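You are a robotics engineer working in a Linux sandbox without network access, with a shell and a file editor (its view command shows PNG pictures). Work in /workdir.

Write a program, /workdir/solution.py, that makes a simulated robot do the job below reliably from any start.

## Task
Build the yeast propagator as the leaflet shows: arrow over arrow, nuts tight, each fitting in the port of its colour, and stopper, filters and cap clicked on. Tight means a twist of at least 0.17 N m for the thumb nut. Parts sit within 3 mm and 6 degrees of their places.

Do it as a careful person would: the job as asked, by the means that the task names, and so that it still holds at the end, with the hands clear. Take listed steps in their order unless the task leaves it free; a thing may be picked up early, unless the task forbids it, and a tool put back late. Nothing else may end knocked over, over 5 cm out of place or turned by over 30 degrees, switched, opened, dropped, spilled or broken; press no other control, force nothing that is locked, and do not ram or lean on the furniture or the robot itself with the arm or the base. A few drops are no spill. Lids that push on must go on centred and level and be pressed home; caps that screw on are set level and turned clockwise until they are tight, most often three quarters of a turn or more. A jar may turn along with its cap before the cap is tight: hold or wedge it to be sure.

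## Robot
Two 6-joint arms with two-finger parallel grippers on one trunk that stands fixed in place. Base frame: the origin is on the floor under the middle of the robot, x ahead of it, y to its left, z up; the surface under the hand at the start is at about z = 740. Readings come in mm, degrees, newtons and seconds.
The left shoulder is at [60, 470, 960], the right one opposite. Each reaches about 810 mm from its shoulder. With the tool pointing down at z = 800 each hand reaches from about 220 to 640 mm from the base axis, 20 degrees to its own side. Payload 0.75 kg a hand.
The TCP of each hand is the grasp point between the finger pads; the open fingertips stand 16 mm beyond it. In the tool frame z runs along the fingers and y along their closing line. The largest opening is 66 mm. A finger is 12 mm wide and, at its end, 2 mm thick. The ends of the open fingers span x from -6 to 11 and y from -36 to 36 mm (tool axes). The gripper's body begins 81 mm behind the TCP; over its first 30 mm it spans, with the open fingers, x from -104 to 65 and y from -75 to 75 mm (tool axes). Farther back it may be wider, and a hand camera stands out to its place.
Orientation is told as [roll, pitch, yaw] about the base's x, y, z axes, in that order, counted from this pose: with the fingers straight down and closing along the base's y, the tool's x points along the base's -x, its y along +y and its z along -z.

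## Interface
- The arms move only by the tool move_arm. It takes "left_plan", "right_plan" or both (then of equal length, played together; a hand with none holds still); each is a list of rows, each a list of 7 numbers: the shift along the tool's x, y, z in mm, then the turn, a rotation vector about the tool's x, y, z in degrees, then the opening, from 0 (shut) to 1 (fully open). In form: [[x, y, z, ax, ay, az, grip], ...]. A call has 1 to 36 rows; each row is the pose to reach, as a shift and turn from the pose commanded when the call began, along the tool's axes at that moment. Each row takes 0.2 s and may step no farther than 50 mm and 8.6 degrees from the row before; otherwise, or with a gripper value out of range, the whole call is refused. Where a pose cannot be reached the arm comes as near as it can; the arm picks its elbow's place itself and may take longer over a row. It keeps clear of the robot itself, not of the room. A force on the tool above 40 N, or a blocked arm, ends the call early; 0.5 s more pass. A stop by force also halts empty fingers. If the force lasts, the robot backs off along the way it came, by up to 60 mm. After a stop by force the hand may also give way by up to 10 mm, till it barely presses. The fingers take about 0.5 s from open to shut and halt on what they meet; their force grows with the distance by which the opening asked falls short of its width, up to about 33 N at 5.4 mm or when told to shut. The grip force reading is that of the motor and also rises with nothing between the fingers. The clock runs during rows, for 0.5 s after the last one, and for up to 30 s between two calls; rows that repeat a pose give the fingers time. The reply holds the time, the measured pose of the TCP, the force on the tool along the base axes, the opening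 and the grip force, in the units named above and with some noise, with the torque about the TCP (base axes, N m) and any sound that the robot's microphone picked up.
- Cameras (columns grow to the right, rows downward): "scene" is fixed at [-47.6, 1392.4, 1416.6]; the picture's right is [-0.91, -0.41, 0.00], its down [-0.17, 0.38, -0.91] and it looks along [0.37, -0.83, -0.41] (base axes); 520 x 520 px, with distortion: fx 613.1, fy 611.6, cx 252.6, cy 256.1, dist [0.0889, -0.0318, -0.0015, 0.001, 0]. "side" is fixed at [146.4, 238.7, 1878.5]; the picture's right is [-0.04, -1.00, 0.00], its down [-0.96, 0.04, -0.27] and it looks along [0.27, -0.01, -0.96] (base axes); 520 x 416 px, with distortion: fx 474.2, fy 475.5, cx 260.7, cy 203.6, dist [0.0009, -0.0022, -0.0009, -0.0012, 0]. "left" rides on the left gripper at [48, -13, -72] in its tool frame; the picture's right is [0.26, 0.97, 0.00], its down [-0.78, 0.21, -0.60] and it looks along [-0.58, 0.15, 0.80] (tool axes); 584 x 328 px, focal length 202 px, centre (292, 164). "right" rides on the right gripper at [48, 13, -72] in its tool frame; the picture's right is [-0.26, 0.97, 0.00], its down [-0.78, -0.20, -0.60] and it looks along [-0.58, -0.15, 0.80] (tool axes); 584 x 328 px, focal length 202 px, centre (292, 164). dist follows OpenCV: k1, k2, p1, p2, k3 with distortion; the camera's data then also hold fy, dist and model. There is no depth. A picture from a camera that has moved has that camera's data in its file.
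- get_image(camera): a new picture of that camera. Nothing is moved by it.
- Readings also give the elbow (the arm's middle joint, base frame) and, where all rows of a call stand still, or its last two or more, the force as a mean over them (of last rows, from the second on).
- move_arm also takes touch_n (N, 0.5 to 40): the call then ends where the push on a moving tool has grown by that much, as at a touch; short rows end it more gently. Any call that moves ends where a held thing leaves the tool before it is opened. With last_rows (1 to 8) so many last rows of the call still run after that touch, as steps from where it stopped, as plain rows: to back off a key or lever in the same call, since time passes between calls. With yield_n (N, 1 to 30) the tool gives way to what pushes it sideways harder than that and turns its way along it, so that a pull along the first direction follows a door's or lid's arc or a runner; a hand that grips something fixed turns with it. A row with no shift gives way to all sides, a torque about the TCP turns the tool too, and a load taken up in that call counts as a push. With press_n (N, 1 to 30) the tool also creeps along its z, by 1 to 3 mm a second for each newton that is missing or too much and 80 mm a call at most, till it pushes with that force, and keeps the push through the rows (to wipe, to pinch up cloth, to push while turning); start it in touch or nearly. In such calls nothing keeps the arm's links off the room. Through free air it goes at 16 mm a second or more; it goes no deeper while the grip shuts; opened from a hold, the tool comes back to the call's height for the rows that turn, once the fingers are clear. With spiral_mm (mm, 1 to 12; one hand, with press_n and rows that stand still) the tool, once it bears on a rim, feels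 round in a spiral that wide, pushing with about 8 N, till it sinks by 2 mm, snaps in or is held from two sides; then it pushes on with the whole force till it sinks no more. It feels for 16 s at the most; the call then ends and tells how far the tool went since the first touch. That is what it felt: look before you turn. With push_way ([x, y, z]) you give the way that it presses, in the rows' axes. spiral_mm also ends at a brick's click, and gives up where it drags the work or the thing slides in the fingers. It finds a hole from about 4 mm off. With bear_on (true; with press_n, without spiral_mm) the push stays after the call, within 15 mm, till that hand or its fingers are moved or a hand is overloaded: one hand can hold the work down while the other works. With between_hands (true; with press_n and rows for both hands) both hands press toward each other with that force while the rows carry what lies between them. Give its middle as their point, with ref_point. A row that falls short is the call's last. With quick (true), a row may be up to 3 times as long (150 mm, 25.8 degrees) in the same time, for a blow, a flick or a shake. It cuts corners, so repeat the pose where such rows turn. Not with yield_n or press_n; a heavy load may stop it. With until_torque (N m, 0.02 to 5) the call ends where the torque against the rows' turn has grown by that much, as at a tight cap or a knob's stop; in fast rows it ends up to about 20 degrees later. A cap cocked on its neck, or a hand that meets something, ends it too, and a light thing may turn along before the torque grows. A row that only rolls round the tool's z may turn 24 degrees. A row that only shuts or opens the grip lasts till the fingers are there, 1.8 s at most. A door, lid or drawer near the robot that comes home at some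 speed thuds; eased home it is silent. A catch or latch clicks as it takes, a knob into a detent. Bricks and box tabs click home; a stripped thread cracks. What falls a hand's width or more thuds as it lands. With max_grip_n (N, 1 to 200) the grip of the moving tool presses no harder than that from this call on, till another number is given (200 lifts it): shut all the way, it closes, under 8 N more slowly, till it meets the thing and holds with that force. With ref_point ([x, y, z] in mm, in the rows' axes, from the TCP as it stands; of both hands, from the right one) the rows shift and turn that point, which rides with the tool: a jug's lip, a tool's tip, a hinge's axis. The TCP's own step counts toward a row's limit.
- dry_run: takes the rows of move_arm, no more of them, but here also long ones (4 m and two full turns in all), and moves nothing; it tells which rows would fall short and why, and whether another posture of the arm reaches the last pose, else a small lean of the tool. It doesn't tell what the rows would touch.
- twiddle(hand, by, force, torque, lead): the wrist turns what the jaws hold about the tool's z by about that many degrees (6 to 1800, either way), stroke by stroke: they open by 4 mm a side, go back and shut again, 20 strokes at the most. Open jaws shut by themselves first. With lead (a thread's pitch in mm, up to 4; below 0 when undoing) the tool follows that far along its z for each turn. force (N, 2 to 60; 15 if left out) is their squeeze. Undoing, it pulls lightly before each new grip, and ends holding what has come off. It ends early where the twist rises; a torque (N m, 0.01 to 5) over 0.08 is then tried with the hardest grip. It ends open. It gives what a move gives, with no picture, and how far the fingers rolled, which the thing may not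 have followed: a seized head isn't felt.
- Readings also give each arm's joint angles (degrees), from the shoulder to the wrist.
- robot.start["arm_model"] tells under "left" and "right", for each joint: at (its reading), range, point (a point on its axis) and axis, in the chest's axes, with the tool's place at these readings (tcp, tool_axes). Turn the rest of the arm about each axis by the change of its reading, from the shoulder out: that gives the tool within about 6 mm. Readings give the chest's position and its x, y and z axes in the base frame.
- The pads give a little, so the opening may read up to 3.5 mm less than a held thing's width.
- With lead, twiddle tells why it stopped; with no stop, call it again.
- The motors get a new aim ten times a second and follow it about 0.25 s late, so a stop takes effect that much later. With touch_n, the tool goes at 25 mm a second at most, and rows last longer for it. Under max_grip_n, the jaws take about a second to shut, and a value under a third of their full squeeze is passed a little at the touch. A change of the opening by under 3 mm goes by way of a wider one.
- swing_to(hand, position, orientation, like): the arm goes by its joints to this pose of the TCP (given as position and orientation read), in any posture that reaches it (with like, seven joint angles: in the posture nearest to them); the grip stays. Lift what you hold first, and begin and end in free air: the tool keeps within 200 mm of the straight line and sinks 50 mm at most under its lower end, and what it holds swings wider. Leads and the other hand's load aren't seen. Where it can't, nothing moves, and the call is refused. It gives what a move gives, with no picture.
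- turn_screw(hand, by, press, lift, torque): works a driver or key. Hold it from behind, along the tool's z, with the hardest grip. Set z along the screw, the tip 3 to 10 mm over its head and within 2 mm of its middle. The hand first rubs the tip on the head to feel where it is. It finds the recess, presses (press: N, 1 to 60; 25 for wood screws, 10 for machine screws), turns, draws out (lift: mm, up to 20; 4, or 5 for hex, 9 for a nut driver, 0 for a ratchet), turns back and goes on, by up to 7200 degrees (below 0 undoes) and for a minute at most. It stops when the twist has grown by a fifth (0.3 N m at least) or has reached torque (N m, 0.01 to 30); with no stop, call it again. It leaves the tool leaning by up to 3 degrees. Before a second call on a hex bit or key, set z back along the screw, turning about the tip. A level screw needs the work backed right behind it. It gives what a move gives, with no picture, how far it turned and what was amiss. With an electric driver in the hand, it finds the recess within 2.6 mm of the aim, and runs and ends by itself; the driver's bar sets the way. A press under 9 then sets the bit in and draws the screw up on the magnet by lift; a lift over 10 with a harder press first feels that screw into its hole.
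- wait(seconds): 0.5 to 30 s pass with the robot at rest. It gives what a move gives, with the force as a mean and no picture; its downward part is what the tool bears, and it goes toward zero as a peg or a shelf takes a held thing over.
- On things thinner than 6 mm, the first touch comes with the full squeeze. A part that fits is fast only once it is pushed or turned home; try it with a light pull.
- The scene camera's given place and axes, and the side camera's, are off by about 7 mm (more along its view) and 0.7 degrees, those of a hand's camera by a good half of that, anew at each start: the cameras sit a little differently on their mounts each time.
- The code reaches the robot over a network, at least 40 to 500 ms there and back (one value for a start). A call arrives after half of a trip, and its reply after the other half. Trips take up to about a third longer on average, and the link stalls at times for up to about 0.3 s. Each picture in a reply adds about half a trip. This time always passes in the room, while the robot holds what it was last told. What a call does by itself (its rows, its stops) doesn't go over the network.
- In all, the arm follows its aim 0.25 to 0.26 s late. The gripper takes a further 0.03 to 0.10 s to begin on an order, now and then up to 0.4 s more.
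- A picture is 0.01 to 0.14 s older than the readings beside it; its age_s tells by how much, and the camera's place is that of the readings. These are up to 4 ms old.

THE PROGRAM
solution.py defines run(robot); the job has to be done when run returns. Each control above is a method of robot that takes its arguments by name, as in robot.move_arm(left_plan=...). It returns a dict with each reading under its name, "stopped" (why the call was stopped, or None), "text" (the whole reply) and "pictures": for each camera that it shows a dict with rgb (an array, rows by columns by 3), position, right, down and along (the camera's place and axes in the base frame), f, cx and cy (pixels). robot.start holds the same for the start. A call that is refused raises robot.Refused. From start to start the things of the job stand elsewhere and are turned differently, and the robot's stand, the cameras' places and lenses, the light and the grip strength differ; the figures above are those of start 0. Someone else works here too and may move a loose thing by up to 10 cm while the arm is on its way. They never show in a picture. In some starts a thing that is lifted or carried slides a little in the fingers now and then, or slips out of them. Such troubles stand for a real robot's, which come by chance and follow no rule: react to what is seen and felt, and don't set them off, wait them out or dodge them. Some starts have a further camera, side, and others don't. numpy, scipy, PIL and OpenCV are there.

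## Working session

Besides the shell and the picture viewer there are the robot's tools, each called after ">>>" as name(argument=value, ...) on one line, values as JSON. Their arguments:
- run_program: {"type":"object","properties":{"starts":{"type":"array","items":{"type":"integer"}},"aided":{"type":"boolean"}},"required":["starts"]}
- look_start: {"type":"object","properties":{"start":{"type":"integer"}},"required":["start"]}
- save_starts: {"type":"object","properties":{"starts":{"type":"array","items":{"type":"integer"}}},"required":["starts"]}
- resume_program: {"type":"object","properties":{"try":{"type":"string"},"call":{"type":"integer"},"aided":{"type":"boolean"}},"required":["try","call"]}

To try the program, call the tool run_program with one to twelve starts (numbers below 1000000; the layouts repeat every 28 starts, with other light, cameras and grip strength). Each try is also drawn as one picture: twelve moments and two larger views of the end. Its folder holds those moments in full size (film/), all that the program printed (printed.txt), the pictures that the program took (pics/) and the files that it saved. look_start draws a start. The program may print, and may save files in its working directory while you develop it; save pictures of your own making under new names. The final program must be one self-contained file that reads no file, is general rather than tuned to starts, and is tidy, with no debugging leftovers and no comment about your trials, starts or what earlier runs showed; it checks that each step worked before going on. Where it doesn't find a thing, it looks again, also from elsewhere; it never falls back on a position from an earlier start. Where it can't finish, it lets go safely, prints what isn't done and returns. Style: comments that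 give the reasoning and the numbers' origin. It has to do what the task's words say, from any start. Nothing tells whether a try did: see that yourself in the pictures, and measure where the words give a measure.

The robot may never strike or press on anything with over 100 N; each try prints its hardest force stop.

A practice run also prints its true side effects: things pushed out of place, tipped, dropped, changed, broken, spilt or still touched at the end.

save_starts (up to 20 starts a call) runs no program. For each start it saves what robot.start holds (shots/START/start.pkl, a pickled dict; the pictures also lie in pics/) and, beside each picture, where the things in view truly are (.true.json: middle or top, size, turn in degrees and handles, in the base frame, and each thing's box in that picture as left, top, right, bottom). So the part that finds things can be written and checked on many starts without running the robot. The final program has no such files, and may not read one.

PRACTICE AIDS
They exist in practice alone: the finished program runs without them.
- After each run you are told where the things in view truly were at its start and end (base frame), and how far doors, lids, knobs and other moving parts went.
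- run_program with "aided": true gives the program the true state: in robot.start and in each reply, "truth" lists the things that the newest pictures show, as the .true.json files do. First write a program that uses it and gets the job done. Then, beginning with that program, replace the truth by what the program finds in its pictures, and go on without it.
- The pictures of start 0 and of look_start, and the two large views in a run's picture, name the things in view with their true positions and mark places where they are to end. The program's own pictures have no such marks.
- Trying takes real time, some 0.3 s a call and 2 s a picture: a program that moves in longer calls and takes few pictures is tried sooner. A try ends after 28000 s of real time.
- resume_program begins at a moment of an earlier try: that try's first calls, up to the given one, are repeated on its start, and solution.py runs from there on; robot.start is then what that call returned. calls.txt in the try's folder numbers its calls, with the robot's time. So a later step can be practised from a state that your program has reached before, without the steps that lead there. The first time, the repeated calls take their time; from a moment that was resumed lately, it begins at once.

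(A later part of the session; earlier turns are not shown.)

```bash
cd /workdir && cat src/f_arm.py src/g_rig.py
```

```text
# ---------------------------------------------------------------------------- moving an arm

def eased(count):
    """Shares of a way, up to 1, whose steps are shorter at both ends."""
    shares = np.linspace(0, 1, count + 1)[1:]
    return shares - 0.3 * np.sin(2 * np.pi * shares) / (2 * np.pi)


class Arm(Limb):
    """Moves the true tool. Every joint stays off its command by its sag and its friction, so the
    commands are worked out joint by joint, and the errors that remain are learnt."""
    STIFFNESS = np.array([43, 265, 227, 78, 37, 10.4]) * RAD    # N m a degree
    RUN_UP = np.array([0.8, 0.9, 0.9, 2, 2, 2])                 # a few times each joint's friction

    def __init__(self, rig, side):
        super().__init__(rig.world, side, rig.robot.start)
        self.rig = rig
        self.command = self.reading(rig.robot.start)
        self.opening = OPEN
        self.learnt = self.unloaded = np.zeros((2, 6))
        self.held = self.hold = None    # the part in the fingers, and how they hold it
        self.firm = 0.0                 # the opening at which they have met it
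        self.passing = False            # whether they hold it only to pass it on

    @property
    def pose(self):
        return self.tool.pose

    def azimuth(self, point):
        return bearing(point - self.shoulder)

    def solve(self, T, roll=0.0):
        """The readings at which the true tool has the pose T, and the reach that is left over."""
        q, spare = backward(inverse(self.base.pose) @ T @ inverse(self.tool.local), roll)
        return q - self.chain.offsets, spare

    def place(self, q):
        """The true tool's pose at readings q."""
        return self.base.pose @ forward(q + self.chain.offsets)[0] @ self.tool.local

    def nearby(self, T):
        """The readings for a pose in the wrist's present posture."""
        return self.solve(T, self.chain.q[3])[0]

    def reaches(self, T, spare=8):
        q, left = self.solve(T)
        return left > spare and (q > LOWEST).all() and (q < HIGHEST).all()

    def lag(self, q, way):
        """Reading less command, for joints that last rose (way 1), fell (-1) or shall rest (0)."""
        T, _, points = forward(q)
        out = polar(1 / 300, q[0])
        elbow = 0.62 * (points[3] - points[2]) @ out + 0.3 * (T[:3, 3] - points[3]) @ out
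        shoulder = points[2] @ out + elbow      # both in proportion to gravity's torque
        rising = self.learnt[0] + (-0.17, 0.03 + 0.15 * shoulder, 0.15 * elbow, -0.22, -0.17, -0.1)
        falling = self.learnt[1] + (0.17, 0.45 + 1.15 * shoulder, 1.5 * elbow, 0.22, 0.17, 0.15)
        return (rising + falling) / 2 + way * (rising - falling) / 2

    def strain(self, q, wrench, point):
        """By how much the commands must lead for a force (N) and torque (N m) at a point."""
        _, axes, points = forward(q + self.chain.offsets)
        levers = (point - carry(self.base.pose, points)) / 1000
        return (axes * (np.cross(levers, wrench[:3]) + wrench[3:])).sum(1) / self.STIFFNESS

    def call(self, name, **arguments):
        reply = self.rig.call(name, **arguments)
        if reply['stopped'] or 'out of reach' in reply['text']:
            self.command = self.reading(reply)      # the robot has dropped the rest of the call
            raise Trouble(f"the {self.side} arm was stopped: {reply['stopped'] or 'out of reach'}")
        return reply

    def learn(self, q, runs, rate):
        """Learns the lag of the joints that have just run some way, from how they miss q."""
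        miss = self.chain.q - q
        miss *= rate / max(1, abs(miss).max())
        self.learnt = (self.learnt + miss * np.array([runs > 0.6, runs < -0.6])).clip(-2, 2)

    def hop(self, q, rate=0.0):
        """Goes by the joints to the readings q, which ends twice as precisely as rows do. A joint
        with less than its friction to go would jump too far, so it is left resting."""
        runs = q - self.chain.q
        command = q - self.lag(q, np.sign(runs) * (abs(runs) > 0.25))
        former, self.command = self.command, shifted(forward(command)[0], self.shoulder)
        angles = Rotation.from_matrix((self.command @ DOWN)[:3, :3]).as_euler('xyz', degrees=True)
        try:
            self.call('swing_to', hand=self.side, position=self.command[:3, 3].tolist(),
                      orientation=angles.tolist(), like=(np.insert(q, 2, 0) * self.signs).tolist())
        except self.rig.robot.Refused:      # it is, close to the other hand
            self.command = former
            self.follow([self.place(q - runs * (1 - s)) for s in eased(5)])
        else:
            self.learn(q, runs, rate)

    def play(self, commands, **options):
        """Sends commands (joint angles) as rows, within the limits of a row and of a call."""
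        poses, former, pace = [], self.command, 3 if options.get('quick') else 1
        for q in commands:
            goal = shifted(forward(q)[0], self.shoulder)
            step = inverse(former) @ goal
            count = int(max(norm(step[:3, 3]) / 48, norm(turn_of(step)) / 8.2) / pace) + 1
            poses += [former @ pose(step[:3, 3] * k / count, turn_of(step) * k / count) for k in range(1, count + 1)]
            former = goal
        while poses:
            rows, back = [], inverse(self.command)
            while poses and len(rows) < 36 and norm(turn_of(back @ poses[0])) < 170:
                self.command = poses.pop(0)
                step = back @ self.command
                rows.append([*step[:3, 3].tolist(), *turn_of(step).tolist(), float(min(self.opening / OPEN, 1))])
            reply = self.call('move_arm', **{self.side + '_plan': rows}, **options)
        return reply

    def readings(self, path):
        """The readings along a path that begins near the tool."""
        q = self.chain.q
        return [q := self.solve(T, q[3] + self.chain.offsets[3])[0] for T in path]

    def follow(self, path, learn=True, rest=1, **options):
        """Takes the tool through the poses of a path, a row each."""
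        commands, former, last_way, runs = [], self.chain.q, None, np.zeros(6)
        for q in self.readings(path):
            way = np.sign(q - former) * (abs(q - former) > 0.03)
            if last_way is None:    # first takes up the friction, so that all joints set off together
                commands.append(former - self.lag(former, way))
            elif not way.any():
                way = last_way
            commands.append(q - self.lag(q, way))
            runs = np.where(runs * way < 0, 0, runs) + q - former
            former, last_way = q, way
        reply = self.play(commands + commands[-1:] * rest, **options)
        if norm((self.pose - path[-1])[:3, 3]) > 30:
            raise Trouble(f'the {self.side} arm fell short of its goal')
        self.learn(q, runs, 0.25 * learn)
        log('follow', self.side, path[-1][:3, 3], 'off', (self.pose - path[-1])[:3, 3], 'way', np.sign(runs).astype(int), 'miss', self.chain.q - q, 'F', reply[self.side + '_wrist_force'])  # DEBUG
        return reply

    def fly(self, path):
        """Follows a path in free air. Rows can get stuck where the wrist is straight, so there it hops."""
        readings = self.readings(path)
        bends = np.array([q[4] for q in [self.chain.q] + readings])
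        straight = (bends[:-1] * bends[1:] < 0) | (np.minimum(abs(bends[:-1]), abs(bends[1:])) < 5)
        for hops, stretch in itertools.groupby(range(len(path)), straight.__getitem__):
            if hops:
                for k in stretch:
                    self.hop(readings[k])
            else:
                self.follow([path[k] for k in stretch], rest=2)

    def line(self, start, goal, step=45.0):
        """Poses from start to goal, about step apart and closer at the ends. They turn with the
        waist, so that the arm reaches all of them if it reaches both ends."""
        waists = [self.azimuth(T[:3, 3]) for T in (start, goal)]
        a, b = (spin(Z, -w) @ shifted(T, -self.shoulder) for w, T in zip(waists, (start, goal)))
        turn = turn_of(inverse(a) @ b)
        length = max(norm(goal[:3, 3] - start[:3, 3]), 6 * norm(turn_of(inverse(start) @ goal)))
        shares = eased(int(1.3 * length / step) + 1)
        return [shifted(spin(Z, waists[0] + s * (waists[1] - waists[0]))
                        @ placed(a @ pose(turn=s * turn), a[:3, 3] + s * (b - a)[:3, 3]), self.shoulder) for s in shares]

    def arc(self, start, goal, step=45.0):
        """Like line, but with all joints turning evenly, which is safe where the wrist is straight."""
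        a = self.nearby(start)
        b = self.solve(goal, 0.3 * a[3])[0]     # the wrist flips only if that unwinds the forearm a good deal
        count = int(1.3 * max(norm(goal[:3, 3] - start[:3, 3]), 4 * abs(b - a).max()) / step) + 1
        return [self.place(a + s * (b - a)) for s in eased(count)]

    def move(self, goal, step=45.0, **options):
        return self.follow(self.line(self.pose, goal, step), **options)

    @property
    def foot(self):
        """The point that leads on the way down, in the tool's axes."""
        return self.held.local[:3, 3] if self.held else 10 * Z

    def come_down(self, goal):
        """Reaches a pose from about 15 mm above it. Every joint gets a run-up, so that all of them
        slide to the end with a known lag; their ways are chosen to keep the foot in line."""
        q = self.nearby(goal)
        _, axes, points = forward(q + self.chain.offsets)
        shifts = np.cross(axes, carry(goal, self.foot) - carry(self.base.pose, points)) * RAD
        # A degree of turn counts like a millimetre sideways, and the height matters less.
        effect, wanted = np.hstack([shifts * (1, 1, 0.4), axes]).T, np.array([0, 0, -15 * 0.4, 0, 0, 0])
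        options = []
        for way in np.array(list(itertools.product((1, -1), repeat=6))):
            more, miss = nnls(effect * way, wanted - effect @ (way * self.RUN_UP))
            options.append((miss, way * (self.RUN_UP + more)))
        runs = min(options, key=lambda option: option[0])[1]
        self.hop(q - runs, 0.3)
        self.hop(q, 0.65)
        log('down', self.side, 'off', (self.pose - goal)[:3, 3], turn_of(self.pose @ inverse(goal)), 'F', self.rig.reply[self.side + '_wrist_force'], 'run', runs, (runs @ shifts).round(1), (runs @ axes).round(1))  # DEBUG

    def settle(self, goal, across, along):
        """Comes down to a pose until the foot is there within so many mm."""
        for leeway in (1, 1, 1.3, 1.6, 2, 2.5):
            self.come_down(goal)
            off = carry(self.pose, self.foot) - carry(goal, self.foot)
            if norm(off[:2]) < across * leeway and abs(off[2]) < along * leeway:
                return
        raise Trouble(f'the {self.side} hand does not get to its place')

    def press(self, force, point):
        """Pushes down at a point from where the tool is, with a force (N) that grows row by row."""
        q = self.chain.q
        lead = self.strain(q, np.array([0, 0, -force, 0, 0, 0]), point)
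        shares = np.linspace(0, 1, int(force / 3) + 2).tolist() + [1]
        reply = self.play([q - self.lag(q, np.sign(lead)) + share * lead for share in shares])
        log('press', force, 'dq', self.chain.q - q, 'F', reply[self.side + '_wrist_force'], 'at', self.pose[:3, 3])  # DEBUG
        return reply

    def grip(self, opening, rest=3, **options):
        """Sets the opening (mm) while the joints rest in the middle of their friction."""
        self.opening, self.learnt = opening, self.unloaded      # the load is about to change
        q = self.chain.q
        return self.play([q - self.lag(q, 0)] * rest, **options)

    def snap(self):
        return self.view(self.rig.robot.get_image(camera=self.side)['pictures'][self.side])


# ---------------------------------------------------------------------------- the table

# The rack's slots: part, shape, colour of its head, height of that colour, length under the head.
RACKED = (('acidity probe', PROBE, 'red', 123, 95), ('oxygen probe', PROBE, 'blue', 123, 95),
          ('temperature probe', PROBE, 'green', 123, 95), ('air pipe', PIPE, None, 0, 98),
          ('sample pipe', PIPE, 'yellow', 119, 98), ('condenser', CONDENSER, 'purple', 155, 22))
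# In the order in which they are looked for: the large and plain ones first.
LOOSE = (('head plate', PLATE), ('stand', STAND), ('gasket', GASKET), ('rack', RACK), ('baffle cage', CAGE),
         ('vessel', VESSEL), ('nut 1', NUT), ('nut 2', NUT), ('nut 3', NUT), ('exhaust filter', EXHAUST_FILTER),
         ('cap', CAP), ('stopper', STOPPER), ('air filter', AIR_FILTER), ('impeller 1', IMPELLER), ('impeller 2', IMPELLER))
# Poses for the first look round: x, y, z, heading, tilt. They turn every joint, to show its offset.
SURVEY = dict(
    left=((330, 330, 1060, 0, 0), (330, 300, 1100, -30, -15), (290, 600, 1050, 10, 0), (440, 520, 1020, 0, 0),
          (400, 420, 1010, 70, 0), (420, 330, 1020, -80, 0), (420, 280, 1020, 25, 20), (440, 180, 1030, 0, 10),
          (400, 60, 1010, -50, 15), (300, 100, 1010, -20, 0)),
    right=((300, -300, 1030, 10, 0), (430, -250, 1010, 0, 10), (520, -150, 1010, 15, 20), (420, -80, 1010, -10, 15),
           (380, -180, 1000, 100, 0), (330, 0, 1000, 70, 15), (380, -100, 1000, -40, 0), (290, -120, 1040, 20, 0),
           (320, -200, 1100, 45, -15)))
PARKED = dict(left=hand((290, 520, 1080), 10), right=hand((290, -330, 1080), 30))


class Rig:
    """Both arms and the parts on the table: finding them, and moving among them."""

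    def __init__(self, robot):
        self.robot, self.world = robot, World()
        self.left, self.right = Arm(self, 'left'), Arm(self, 'right')
        self.both = self.left, self.right
        self.reply, self.clicks = robot.start, 0
        self.parts = {}
        for name, shape in LOOSE:
            self.parts[name] = Thing(self.world, name, shape, None, np.eye(4), spread())
        for slot, (name, shape, _, _, length) in enumerate(RACKED):
            self.parts[name] = Thing(self.world, name, shape, self.parts['rack'],
                                     pose((slot * SLOT_PITCH, 0, RACK_TOP - length)), spread(0.3, 0, 0.3, 0))
        self.stand = self.parts['stand']
        self.slots = {thing: [(thing.parent, thing.local)] for thing in self.riders(self.parts['rack'])}

    def call(self, name, **arguments):
        self.reply = getattr(self.robot, name)(**arguments)
        self.clicks += any(sound in self.reply['text'] for sound in ('click', 'snap'))
        self.note()
        return self.reply

    def note(self):
        for arm in self.world.arms:
            arm.note(self.reply)

    def look(self, arms, *wary):
        """Takes pictures and learns from them. Gives the share of the first wary thing's edges
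        that match."""
        views = [arm.snap() for arm in arms]
        keep(self, (views, wary))  # DEBUG
        shares = study(views, wary)
        log('look', ''.join(a.side[0] for a in arms), ' '.join(f'{t.name}:{s:.2f}' for t, s in shares.items() if t in wary or s < .4))  # DEBUG
        if self.stand in wary and len(arms) == 2 and shares.get(self.stand, 1) < 0.75 * MATCH:
            self.lose(self.stand)
            raise Trouble('the stand is not where it was')
        return shares.get(wary[0], 0.0)

    def riders(self, thing):
        """All parts that sit on a thing."""
        return [r for t in self.parts.values() if t.parent is thing for r in [t] + self.riders(t)]

    def locate(self, plan, thing, near=None):
        if thing.shape is RACK:
            heads = [(slot, colour, height) for slot, (name, _, colour, height, _) in enumerate(RACKED)
                     if colour and self.parts[name].parent is thing]
            looks = [ring(colour, height, 0, 6, 1 / len(heads), at=(slot * SLOT_PITCH, 0)) for slot, colour, height in heads]
            looks += [ring('grey', RACK_TOP, 0, 10, 0.02, at=((slot + 0.5) * SLOT_PITCH, 0)) for slot in range(5)]
        elif not (looks := LOOKS.get(thing.shape)):
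            return False
        found = plan.locate(thing, looks, self.riders(thing), near)
        if found:
            thing.play = spread(0, 3 * any(r[5].any() for r in looks), 4, 0)
        return found

    def survey(self):
        """Looks all over the table, calibrates the arms and finds the parts."""
        views = []
        for arm in (self.right, self.left):
            arm.hop(arm.solve(PARKED[arm.side])[0])
        for arm in (self.left, self.right):
            for x, y, z, heading, tilt in SURVEY[arm.side]:
                arm.move(hand((x, y, z), heading, tilt), rest=2)
                views.append(arm.snap())
            arm.move(PARKED[arm.side])
        keep(self, views)  # DEBUG
        self.calibrate(views)

    def calibrate(self, views):
        for arm in self.world.arms:
            own = [view for view in views if view.arm is arm]
            balance(arm, own)
            find_fingers(arm, own)
        agree(self.world, views)
        rough = self.world.cov.copy()
        plan = Plan(views)
        for name, _ in LOOSE:
            self.locate(plan, self.parts[name])
        # Now that all edges are paired, everything is learnt once more from all of them together.
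        self.world.cov = rough
        for thing in self.world.things:
            thing.doubt(thing.play / 4)
        for view in views:
            view.recall()
            study([view])
        self.note()

    def lose(self, thing):
        """Strikes a thing off the known ones. Its pose remains as the place to search round."""
        gone = [thing] + self.riders(thing)
        self.world.things = [t for t in self.world.things if t not in gone]
        thing.attach(None, spread())

    def scan(self, arm, poses):
        """Takes pictures from the poses, or from as far above them as it takes to keep clear."""
        views, points = [], self.obstacles(arm)
        self.park(self.other(arm))
        for T in poses:
            options = (self.raised(arm, T, height) for height in np.arange(T[2, 3], 1250, 30))
            free = (T for T in options if arm.reaches(T) and self.clearance(arm, T, OPEN, points, arm.held) > 35)
            for T in itertools.islice(free, 1):
                self.travel(arm, T)
                views.append(arm.snap())
                study(views[-1:])
        return views

    def search(self, thing, seats=()):
        """Looks for a lost thing round its last place, if it had one, and then all over the table.
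        seats are the places on other things, as parent and pose, that it may have dropped into."""
        last, views = thing.pose[:3, 3], []
        if last.any():
            arm = self.left if last[1] > 120 else self.right
            headings = arm.azimuth(last) + np.array([-60, 0, 60])
            views = self.scan(arm, [hand(last * (1, 1, 0) - polar(50, h, -1000), h) for h in headings])
            keep(self, views)  # DEBUG
        plan = Plan(views)
        seats = [(parent, seat) for parent, seat in seats if norm((parent.pose @ seat)[:2, 3] - last[:2]) < 25]
        found = views and (any(plan.confirm(thing, *seat) for seat in seats) or self.locate(plan, thing, last))
        self.note()
        if not found:
            for arm in self.both:
                views += self.scan(arm, [hand(p[:3], *p[3:]) for p in SURVEY[arm.side]])
            keep(self, views)  # DEBUG
            found = self.locate(Plan(views), thing)
            self.note()
        if not found:
            raise Trouble(f'the {thing.name} is nowhere to be seen')

    # ------------------------------------------------------------------------ keeping clear

    def other(self, arm):
        return self.left if arm is self.right else self.right

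    @staticmethod
    def hull(arm):
        """Points on an arm's gripper."""
        solids = arm.gripper(arm.pose, arm.width) + [(LENS, arm.pose)]
        return np.vstack([carry(T, shape.skin) for shape, T in solids])

    def surroundings(self, *skip):
        """Points on all known things but the given ones."""
        return np.vstack([carry(t.pose, t.shape.skin) for t in self.world.things if t not in skip])

    def obstacles(self, arm, skip=()):
        """Points on everything that the arm's gripper and load must not touch."""
        return np.vstack([self.surroundings(arm.held, *skip), self.hull(self.other(arm))])

    @staticmethod
    def clearance(arm, T, width, points, load=None):
        """The least gap between the gripper at pose T, with a load, and the points or the table."""
        solids = arm.gripper(T, width) + [(LENS, T)] + ([(load.shape, T @ load.local)] if load else [])
        least = min(50.0, *((shape.skin @ T[2, :3]).min() + T[2, 3] - TABLE for shape in (PALM, LENS)))
        for shape, P in solids:
            near = points[norm(points - carry(P, shape.middle), axis=1) < shape.size + least]
            least = min(least, shape.gaps(carry(inverse(P), near)).min(initial=least))
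        return least

    def travel(self, arm, goal):
        """Goes to a pose, rising on the way as far as it takes to clear everything."""
        other = self.other(arm)
        if not other.held and self.clearance(arm, goal, OPEN, self.hull(other)) < 30:
            self.park(other)
        start, points = arm.pose, self.obstacles(arm)
        gap = functools.partial(self.clearance, arm, width=max(arm.width, arm.opening), points=points, load=arm.held)
        needed = min(20, gap(start) - 2, gap(goal) - 2)
        best = None
        for height in [0, *np.arange(min(start[2, 3], goal[2, 3]) + 30, 1200, 30)]:
            up, over = (self.raised(arm, T, height) if T[2, 3] < height else T for T in (start, goal))
            if not all(arm.reaches(T) for T in (up, over) if T[2, 3] == height):
                break
            least = min(map(gap, arm.line(start, up, 25) + arm.arc(up, over, 25) + arm.line(over, goal, 25)))
            if best is None or least > best[0]:
                best = least, up, over
            if least >= needed:
                break
        least, up, over = best
        log('travel', arm.side, height, round(needed), round(least))  # DEBUG
        if least < min(needed, 3) - 3:
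            raise Trouble(f'the {arm.side} arm finds no free way')
        arm.fly(arm.line(start, up) + arm.arc(up, over) + [over] + arm.line(over, goal))
        if arm.held is None and least > 8:
            arm.unloaded = (arm.unloaded + arm.learnt) / 2

    def park(self, arm):
        if norm((arm.pose - PARKED[arm.side])[:3, 3]) > 30:
            self.travel(arm, PARKED[arm.side])

    @staticmethod
    def raised(arm, T, height):
        """The pose at another height, drawn in towards the shoulder until the arm reaches it."""
        T = placed(T, (*T[:2, 3], height))
        for _ in range(40):
            if arm.reaches(T):
                break
            T = shifted(T, polar(-5, arm.azimuth(T[:3, 3])))
        return T
```

```bash
cd /workdir && cat src/c_estimate.py
```

```text
# ---------------------------------------------------------------------------- the estimate

def spread(lean=0.0, yaw=0.0, across=0.0, along=0.0):
    """Standard deviations of a frame's turns and shifts, about and along its own axes."""
    return np.array([lean, lean, yaw, across, across, along], float)


def motions(T, point):
    """Turn and shift of a point, for a degree about and a mm along each axis of a pose."""
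    axes = T[:3, :3].T
    return np.block([[axes.T, np.zeros((3, 3))], [np.cross(axes, point - T[:3, 3]).T * RAD, axes.T]])


class World:
    """All frames, with one covariance over the six corrections that each of them may get."""

    def __init__(self):
        self.frames, self.things, self.arms = [], [], []
        self.cov = np.zeros((0, 0))

    def state(self):
        """All that fitting changes, so that a guess can be tried and taken back."""
        return self.cov.copy(), [dict(vars(frame)) for frame in self.frames]

    def restore(self, state):
        self.cov = state[0].copy()
        for frame, values in zip(self.frames, state[1]):
            vars(frame).update(values)

    def absorb(self, effect, information, pull):
        """Kalman step for a measurement of effect @ corrections, given by its normal equations."""
        link = self.cov @ effect.T
        gain = link @ np.linalg.inv(np.eye(6) + information @ effect @ link)
        self.cov -= gain @ information @ link.T
        self.cov = (self.cov + self.cov.T) / 2
        for frame, step in zip(self.frames, (gain @ pull).reshape(-1, 6)):
            frame.nudge(step)


class Frame:
    """An uncertain pose relative to a parent frame, or to the robot's base."""

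    def __init__(self, world, parent, local, sigma):
        self.world, self.parent, self.local = world, parent, local
        self.rows = slice(len(world.cov), len(world.cov) + 6)
        world.frames.append(self)
        world.cov = np.pad(world.cov, (0, 6))
        self.doubt(sigma)

    @property
    def pose(self):
        return self.local if self.parent is None else self.parent.pose @ self.local

    def doubt(self, sigma, keep=1.0):
        """Adds uncertainty, as six standard deviations or as what about() gives. keep is the share
        of the former error that lasts."""
        cov = self.world.cov
        cov[self.rows] *= keep
        cov[:, self.rows] *= keep
        root = np.diag(sigma) if np.ndim(sigma) == 1 else sigma
        cov[self.rows, self.rows] += root @ root.T

    def about(self, T, sigma):
        """Standard deviations about and along the axes of another pose, in this frame's terms."""
        T = inverse(self.pose) @ T
        return motions(T, np.zeros(3)) * sigma

    def attach(self, parent, sigma, at=None):
        """Hangs the frame on another parent, at a pose in the base frame or where it is."""
        at = self.pose if at is None else at
        self.parent = parent
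        self.local = at if parent is None else inverse(parent.pose) @ at
        self.doubt(sigma, keep=0)

    def nudge(self, step):
        self.local = self.local @ pose(step[3:], step[:3])

    def motions(self, point):
        """How a point that rides on this frame moves with each of the frame's corrections."""
        return motions(self.pose, point)

    def effect(self, point):
        """The same for all corrections in the world, through the chain of parents."""
        out = np.zeros((6, len(self.world.cov))) if self.parent is None else self.parent.effect(point)
        out[:, self.rows] = self.motions(point)
        return out


class Chain(Frame):
    """An arm from shoulder to tool. Its six corrections are the offsets of the joints' readings."""

    def __init__(self, world, parent, sigma):
        super().__init__(world, parent, np.eye(4), sigma)
        self.offsets = np.zeros(6)
        self.read(np.zeros(6))

    def read(self, q):
        self.q = q
        self.local, self.axes, self.points = forward(q + self.offsets)

    def nudge(self, step):
        self.offsets = self.offsets + step
        self.read(self.q)

    def motions(self, point):
        T = self.parent.pose
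        axes = self.axes @ T[:3, :3].T
        return np.vstack([axes.T, np.cross(axes, point - carry(T, self.points)).T * RAD])


class Thing(Frame):
    """A frame with a shape. Its play is how far it may have moved without the program's doing."""

    def __init__(self, world, name, shape, parent, local, sigma):
        super().__init__(world, parent, local, sigma)
        self.name, self.shape, self.play = name, shape, spread()

    @property
    def middle(self):
        return carry(self.pose, self.shape.middle)


# ---------------------------------------------------------------------------- pictures

class View:
    """One picture of a hand camera, with the readings of both arms at that moment."""
    STEP = 0.5      # px between the samples across an edge
    SAMPLES = np.random.default_rng(0).normal(size=(6, 700))

    def __init__(self, arm, picture):
        self.arm, self.world = arm, arm.world
        self.rgb, self.f = picture['rgb'], picture['f']
        self.centre = np.array([picture['cx'], picture['cy']]) - 0.5    # pixel 0 spans 0 to 1
        self.limits = np.array(self.rgb.shape[1::-1]) - 1
        self.readings = [(a, a.chain.q, a.width) for a in self.world.arms]

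    def recall(self):
        for arm, q, width in self.readings:
            arm.read(q, width)

    def balanced(self, blur=0.6):
        """The picture with its colour cast taken out, scaled so that the table's brightness is 1."""
        return cv2.GaussianBlur(self.rgb * self.arm.gains.astype(np.float32), (0, 0), blur)

    def image(self):
        return self.balanced()

    def pixels(self, points, camera):
        p = carry(inverse(camera), points)
        return p[..., :2] / np.maximum(p[..., 2:], 1e-3) * self.f + self.centre

    def shows(self, pixels, border=3):
        return ((pixels > border) & (pixels < self.limits - border)).all(-1)

    def unhidden(self, points, eye, things, own=None):
        """Which points neither a thing nor a gripper hides."""
        solids = [(t.shape, t.pose, -0.3 if t is own else 0.0) for t in things if t is own or not t.shape.clear]
        solids += [(shape, T, 1.2 if arm is self.arm else 3.0) for arm in self.world.arms
                   for shape, T in arm.gripper(arm.tool.pose, arm.width)]
        rays = points - eye
        lengths = norm(rays, axis=1)
        seen = np.ones(len(points), bool)
        for shape, T, margin in solids:
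            centre = carry(T, shape.middle) - eye
            along = (rays @ centre / lengths).clip(0, lengths)
            near = seen & (centre @ centre - 2 * along * (rays @ centre / lengths) + along ** 2
                           < (shape.size + 4) ** 2)
            if near.any():
                back = inverse(T)
                seen[near] = ~shape.hides(carry(back, eye), carry(back, points[near]), margin)
        return seen

    def edge_points(self, thing, T, camera):
        """For the thing at pose T: pixels of its visible edges, their normals, and how far each
        moves along its normal when the thing turns about its middle or shifts."""
        eye, middle = camera[:3, 3], carry(T, thing.shape.middle)
        gap = max(2.5 * norm(middle - eye) / self.f, thing.shape.size / 30)
        points, tangents, numbers = thing.shape.outline(carry(inverse(T), eye), gap)
        tangents = tangents @ T[:3, :3].T
        seen = self.shows(self.pixels(carry(T, points), camera))
        if seen.any() and thing.shape is not FINGERTIPS:
            former, thing.local = thing.local, thing.local @ inverse(thing.pose) @ T
            seen[seen] = self.unhidden(carry(T, points[seen]), eye, self.world.things, thing)
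            thing.local = former
        points, tangents = carry(T, points[seen]), tangents[seen]
        pixels = self.pixels(points, camera)
        slopes = np.stack([self.pixels(points + 0.1 * e, camera) - pixels for e in (X, Y, Z)], -1) * 10
        normals = np.einsum('nij,nj->ni', slopes, tangents)[:, ::-1] * (1, -1)
        normals /= norm(normals, axis=1, keepdims=True) + 1e-9
        shift = np.einsum('ni,nij->nj', normals, slopes)
        self.debug_points = points, numbers[seen]  # DEBUG
        return pixels, normals, np.hstack([np.cross(points - middle, shift) * RAD, shift])

    def edges_across(self, pixels, normals, reach, faint):
        """Along each normal: offsets, how surely an edge lies there (0 to 1), and its exact offset."""
        offsets = np.arange(-reach - 1, reach + 1.1, self.STEP)
        colours = 0
        for aside in (-1, 0, 1):
            p = (pixels + aside * normals[:, ::-1] * (1, -1))[:, None] + offsets[:, None] * normals[:, None]
            colours += cv2.remap(self.image, p.astype(np.float32), None, cv2.INTER_LINEAR,
                                 borderMode=cv2.BORDER_REPLICATE) / 3
        change = colours[:, 3:] - colours[:, :-3]
        grey = change.mean(-1, keepdims=True)
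        # Shading changes the brightness and hardly the hue, so a change of hue counts more.
        slope = np.sqrt(grey[..., 0] ** 2 + 3 * ((change - grey) ** 2).sum(-1))
        before, here, after = slope[:, :-2], slope[:, 1:-1], slope[:, 2:]
        offsets = offsets[1:-4] + 1.5 * self.STEP
        contrast = here / (colours[:, 2:-3].mean(-1) + 0.3)
        sure = np.where((here > before) & (here >= after), contrast ** 2 / (contrast ** 2 + faint ** 2), 0)
        exact = offsets + self.STEP * np.clip((before - after) / (2 * (before + after) - 4 * here - 1e-9), -1, 1)
        return offsets, sure.astype(np.float32), exact, contrast

    def best_guess(self, pixels, normals, moves, cov, faint):
        """Tries poses all over the uncertainty, since the nearest edges may be the wrong ones."""
        values, vectors = np.linalg.eigh(cov)
        root = vectors * np.sqrt(values.clip(0))
        moves = moves @ root
        sigma = np.percentile(norm(moves, axis=1), 90)
        if sigma < 0.5:
            return np.zeros(6)
        offsets, sure, _, _ = self.edges_across(pixels, normals, min(3 * sigma + 2, 40) // 1, faint)
        best, width = np.zeros(6), 1.4
        rows = np.arange(len(pixels))[:, None]
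        while width * sigma > 0.4:
            blur = max(0.6, 0.2 * width * sigma) / self.STEP
            near = (cv2.GaussianBlur(sure, (0, 1), blur) * blur * 2.5).clip(0, 1)
            tries = best[:, None] + width * self.SAMPLES
            columns = np.rint((moves @ tries - offsets[0]) / self.STEP).astype(int)
            score = near[rows, columns.clip(0, len(offsets) - 1)].mean(0) - 0.004 * (tries ** 2).sum(0)
            best, width = tries[:, score.argmax()], width * 0.35
        return root @ best

    def match(self, thing):
        """Fits a thing's edges. Gives how surely each point on them was found and the measurement
        for the estimate, or None where too little of the thing is in view."""
        camera, start, middle = self.arm.camera.pose, thing.pose, thing.middle
        effect = thing.effect(middle) - self.arm.camera.effect(middle)
        cov = effect @ self.world.cov @ effect.T
        step = np.zeros(6)
        faint = 0.02 if thing.shape.clear else 0.035    # the contrast of an edge that counts half
        for tolerance in (None, 1.2, 0.8):
            T = pose(middle + step[3:], step[:3]) @ shifted(start, -middle)
            pixels, normals, moves = self.edge_points(thing, T, camera)
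            if len(pixels) < 12:
                return None
            if tolerance is None:
                step = self.best_guess(pixels, normals, moves, cov, faint)
                continue
            _, sure, exact, contrast = self.edges_across(pixels, normals, 3, faint)
            pick = (np.sqrt(contrast) * (sure > 0) * np.exp(-0.5 * (exact / tolerance) ** 2)).argmax(1)
            sure, found = (a[np.arange(len(pick)), pick] for a in (sure, exact))
            found = found + moves @ step
            # Neighbouring points share their errors, so a thing counts as 40 points of 0.35 px at most.
            worth = min(0.5, 40 / len(pixels)) / 0.35 ** 2
            for _ in range(4):
                miss = found - moves @ step
                weights = sure / (1 + (miss / (0.6 * tolerance)) ** 2) ** 2
                information, pull = worth * (moves.T * weights) @ moves, worth * moves.T @ (weights * found)
                step = np.linalg.solve(np.eye(6) + cov @ information, cov @ pull)
        self.last = thing, pixels, miss, sure, moves, step  # DEBUG
        return sure * (abs(miss) < 1.0), effect, information, pull

    def fit(self, thing):
        """Lets the estimate learn from a thing's edges if they match. Gives how well each point does."""
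        if (found := self.match(thing)) is None:
            return []
        if found[0].mean() > MATCH:
            self.world.absorb(*found[1:])
        return found[0].tolist()

    def nearness(self, thing):
        """How large a thing is in the picture; 0 if it is too far or behind the camera."""
        camera, size = self.arm.camera.pose, thing.shape.size
        ray = thing.middle - camera[:3, 3]
        return size / norm(ray) * (len(thing.shape.edges) > 0 and norm(ray) < 420 + size and ray @ camera[:3, 2] > -size)


def track(views, thing, wary):
    """Fits a thing to pictures of one moment, and gives the share of its edges that match. If
    one is wary of it, and it matches clearly better elsewhere within its play, it has moved."""
    def attempt(order):
        hits = {view.arm.tool: view.fit(thing) for view in order}
        every, own = sum(hits.values(), []), hits.get(thing.parent)
        # The camera of the hand that holds it sees at once whether it has slid.
        return every and (np.mean(every), own and np.mean(own), world.state())

    world = thing.world
    thing.doubt(thing.play * wary / 10)
    start = world.state()
    if not (first := attempt(views)):
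        return None
    share, in_hand, state = first
    if wary and (in_hand or share) < (0.8 if in_hand else 0.65):
        needed = max(share + 0.12, 0.5)
        # In the fingers it may slide by more than its play: down by its weight, or up by a push.
        slides = (0, -7, 7, -14, 14) if any(arm.tool is thing.parent for arm in world.arms) else (0,)
        for slide, order in itertools.product(slides, itertools.permutations(views)):
            world.restore(start)
            before = thing.pose  # DEBUG
            thing.local = thing.local @ pose(slide * thing.pose[2, :3])
            thing.doubt(thing.play)
            if (moved := attempt(order)) and moved[0] > needed + abs(slide) / 150:
                log('moved', thing.name, share, moved[0], (thing.pose - before)[:3, 3], turn_of(thing.pose @ inverse(before)))  # DEBUG
                needed = share = moved[0]
                state = moved[2]
        world.restore(state)
    return share


def study(views, wary=()):
    """Fits all things in view, the largest first. Gives the shares of their edges that match."""
    near = {thing: [view for view in views if view.nearness(thing)] for thing in views[0].world.things}
    order = sorted(near, key=lambda thing: -max(view.nearness(thing) for view in views))
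    shares = {thing: track(near[thing], thing, thing in wary) for thing in order}
    return {thing: share for thing, share in shares.items() if share is not None}


MATCH = 0.42    # share of a thing's edges that must be found; on the bare table it is about 0.1
```

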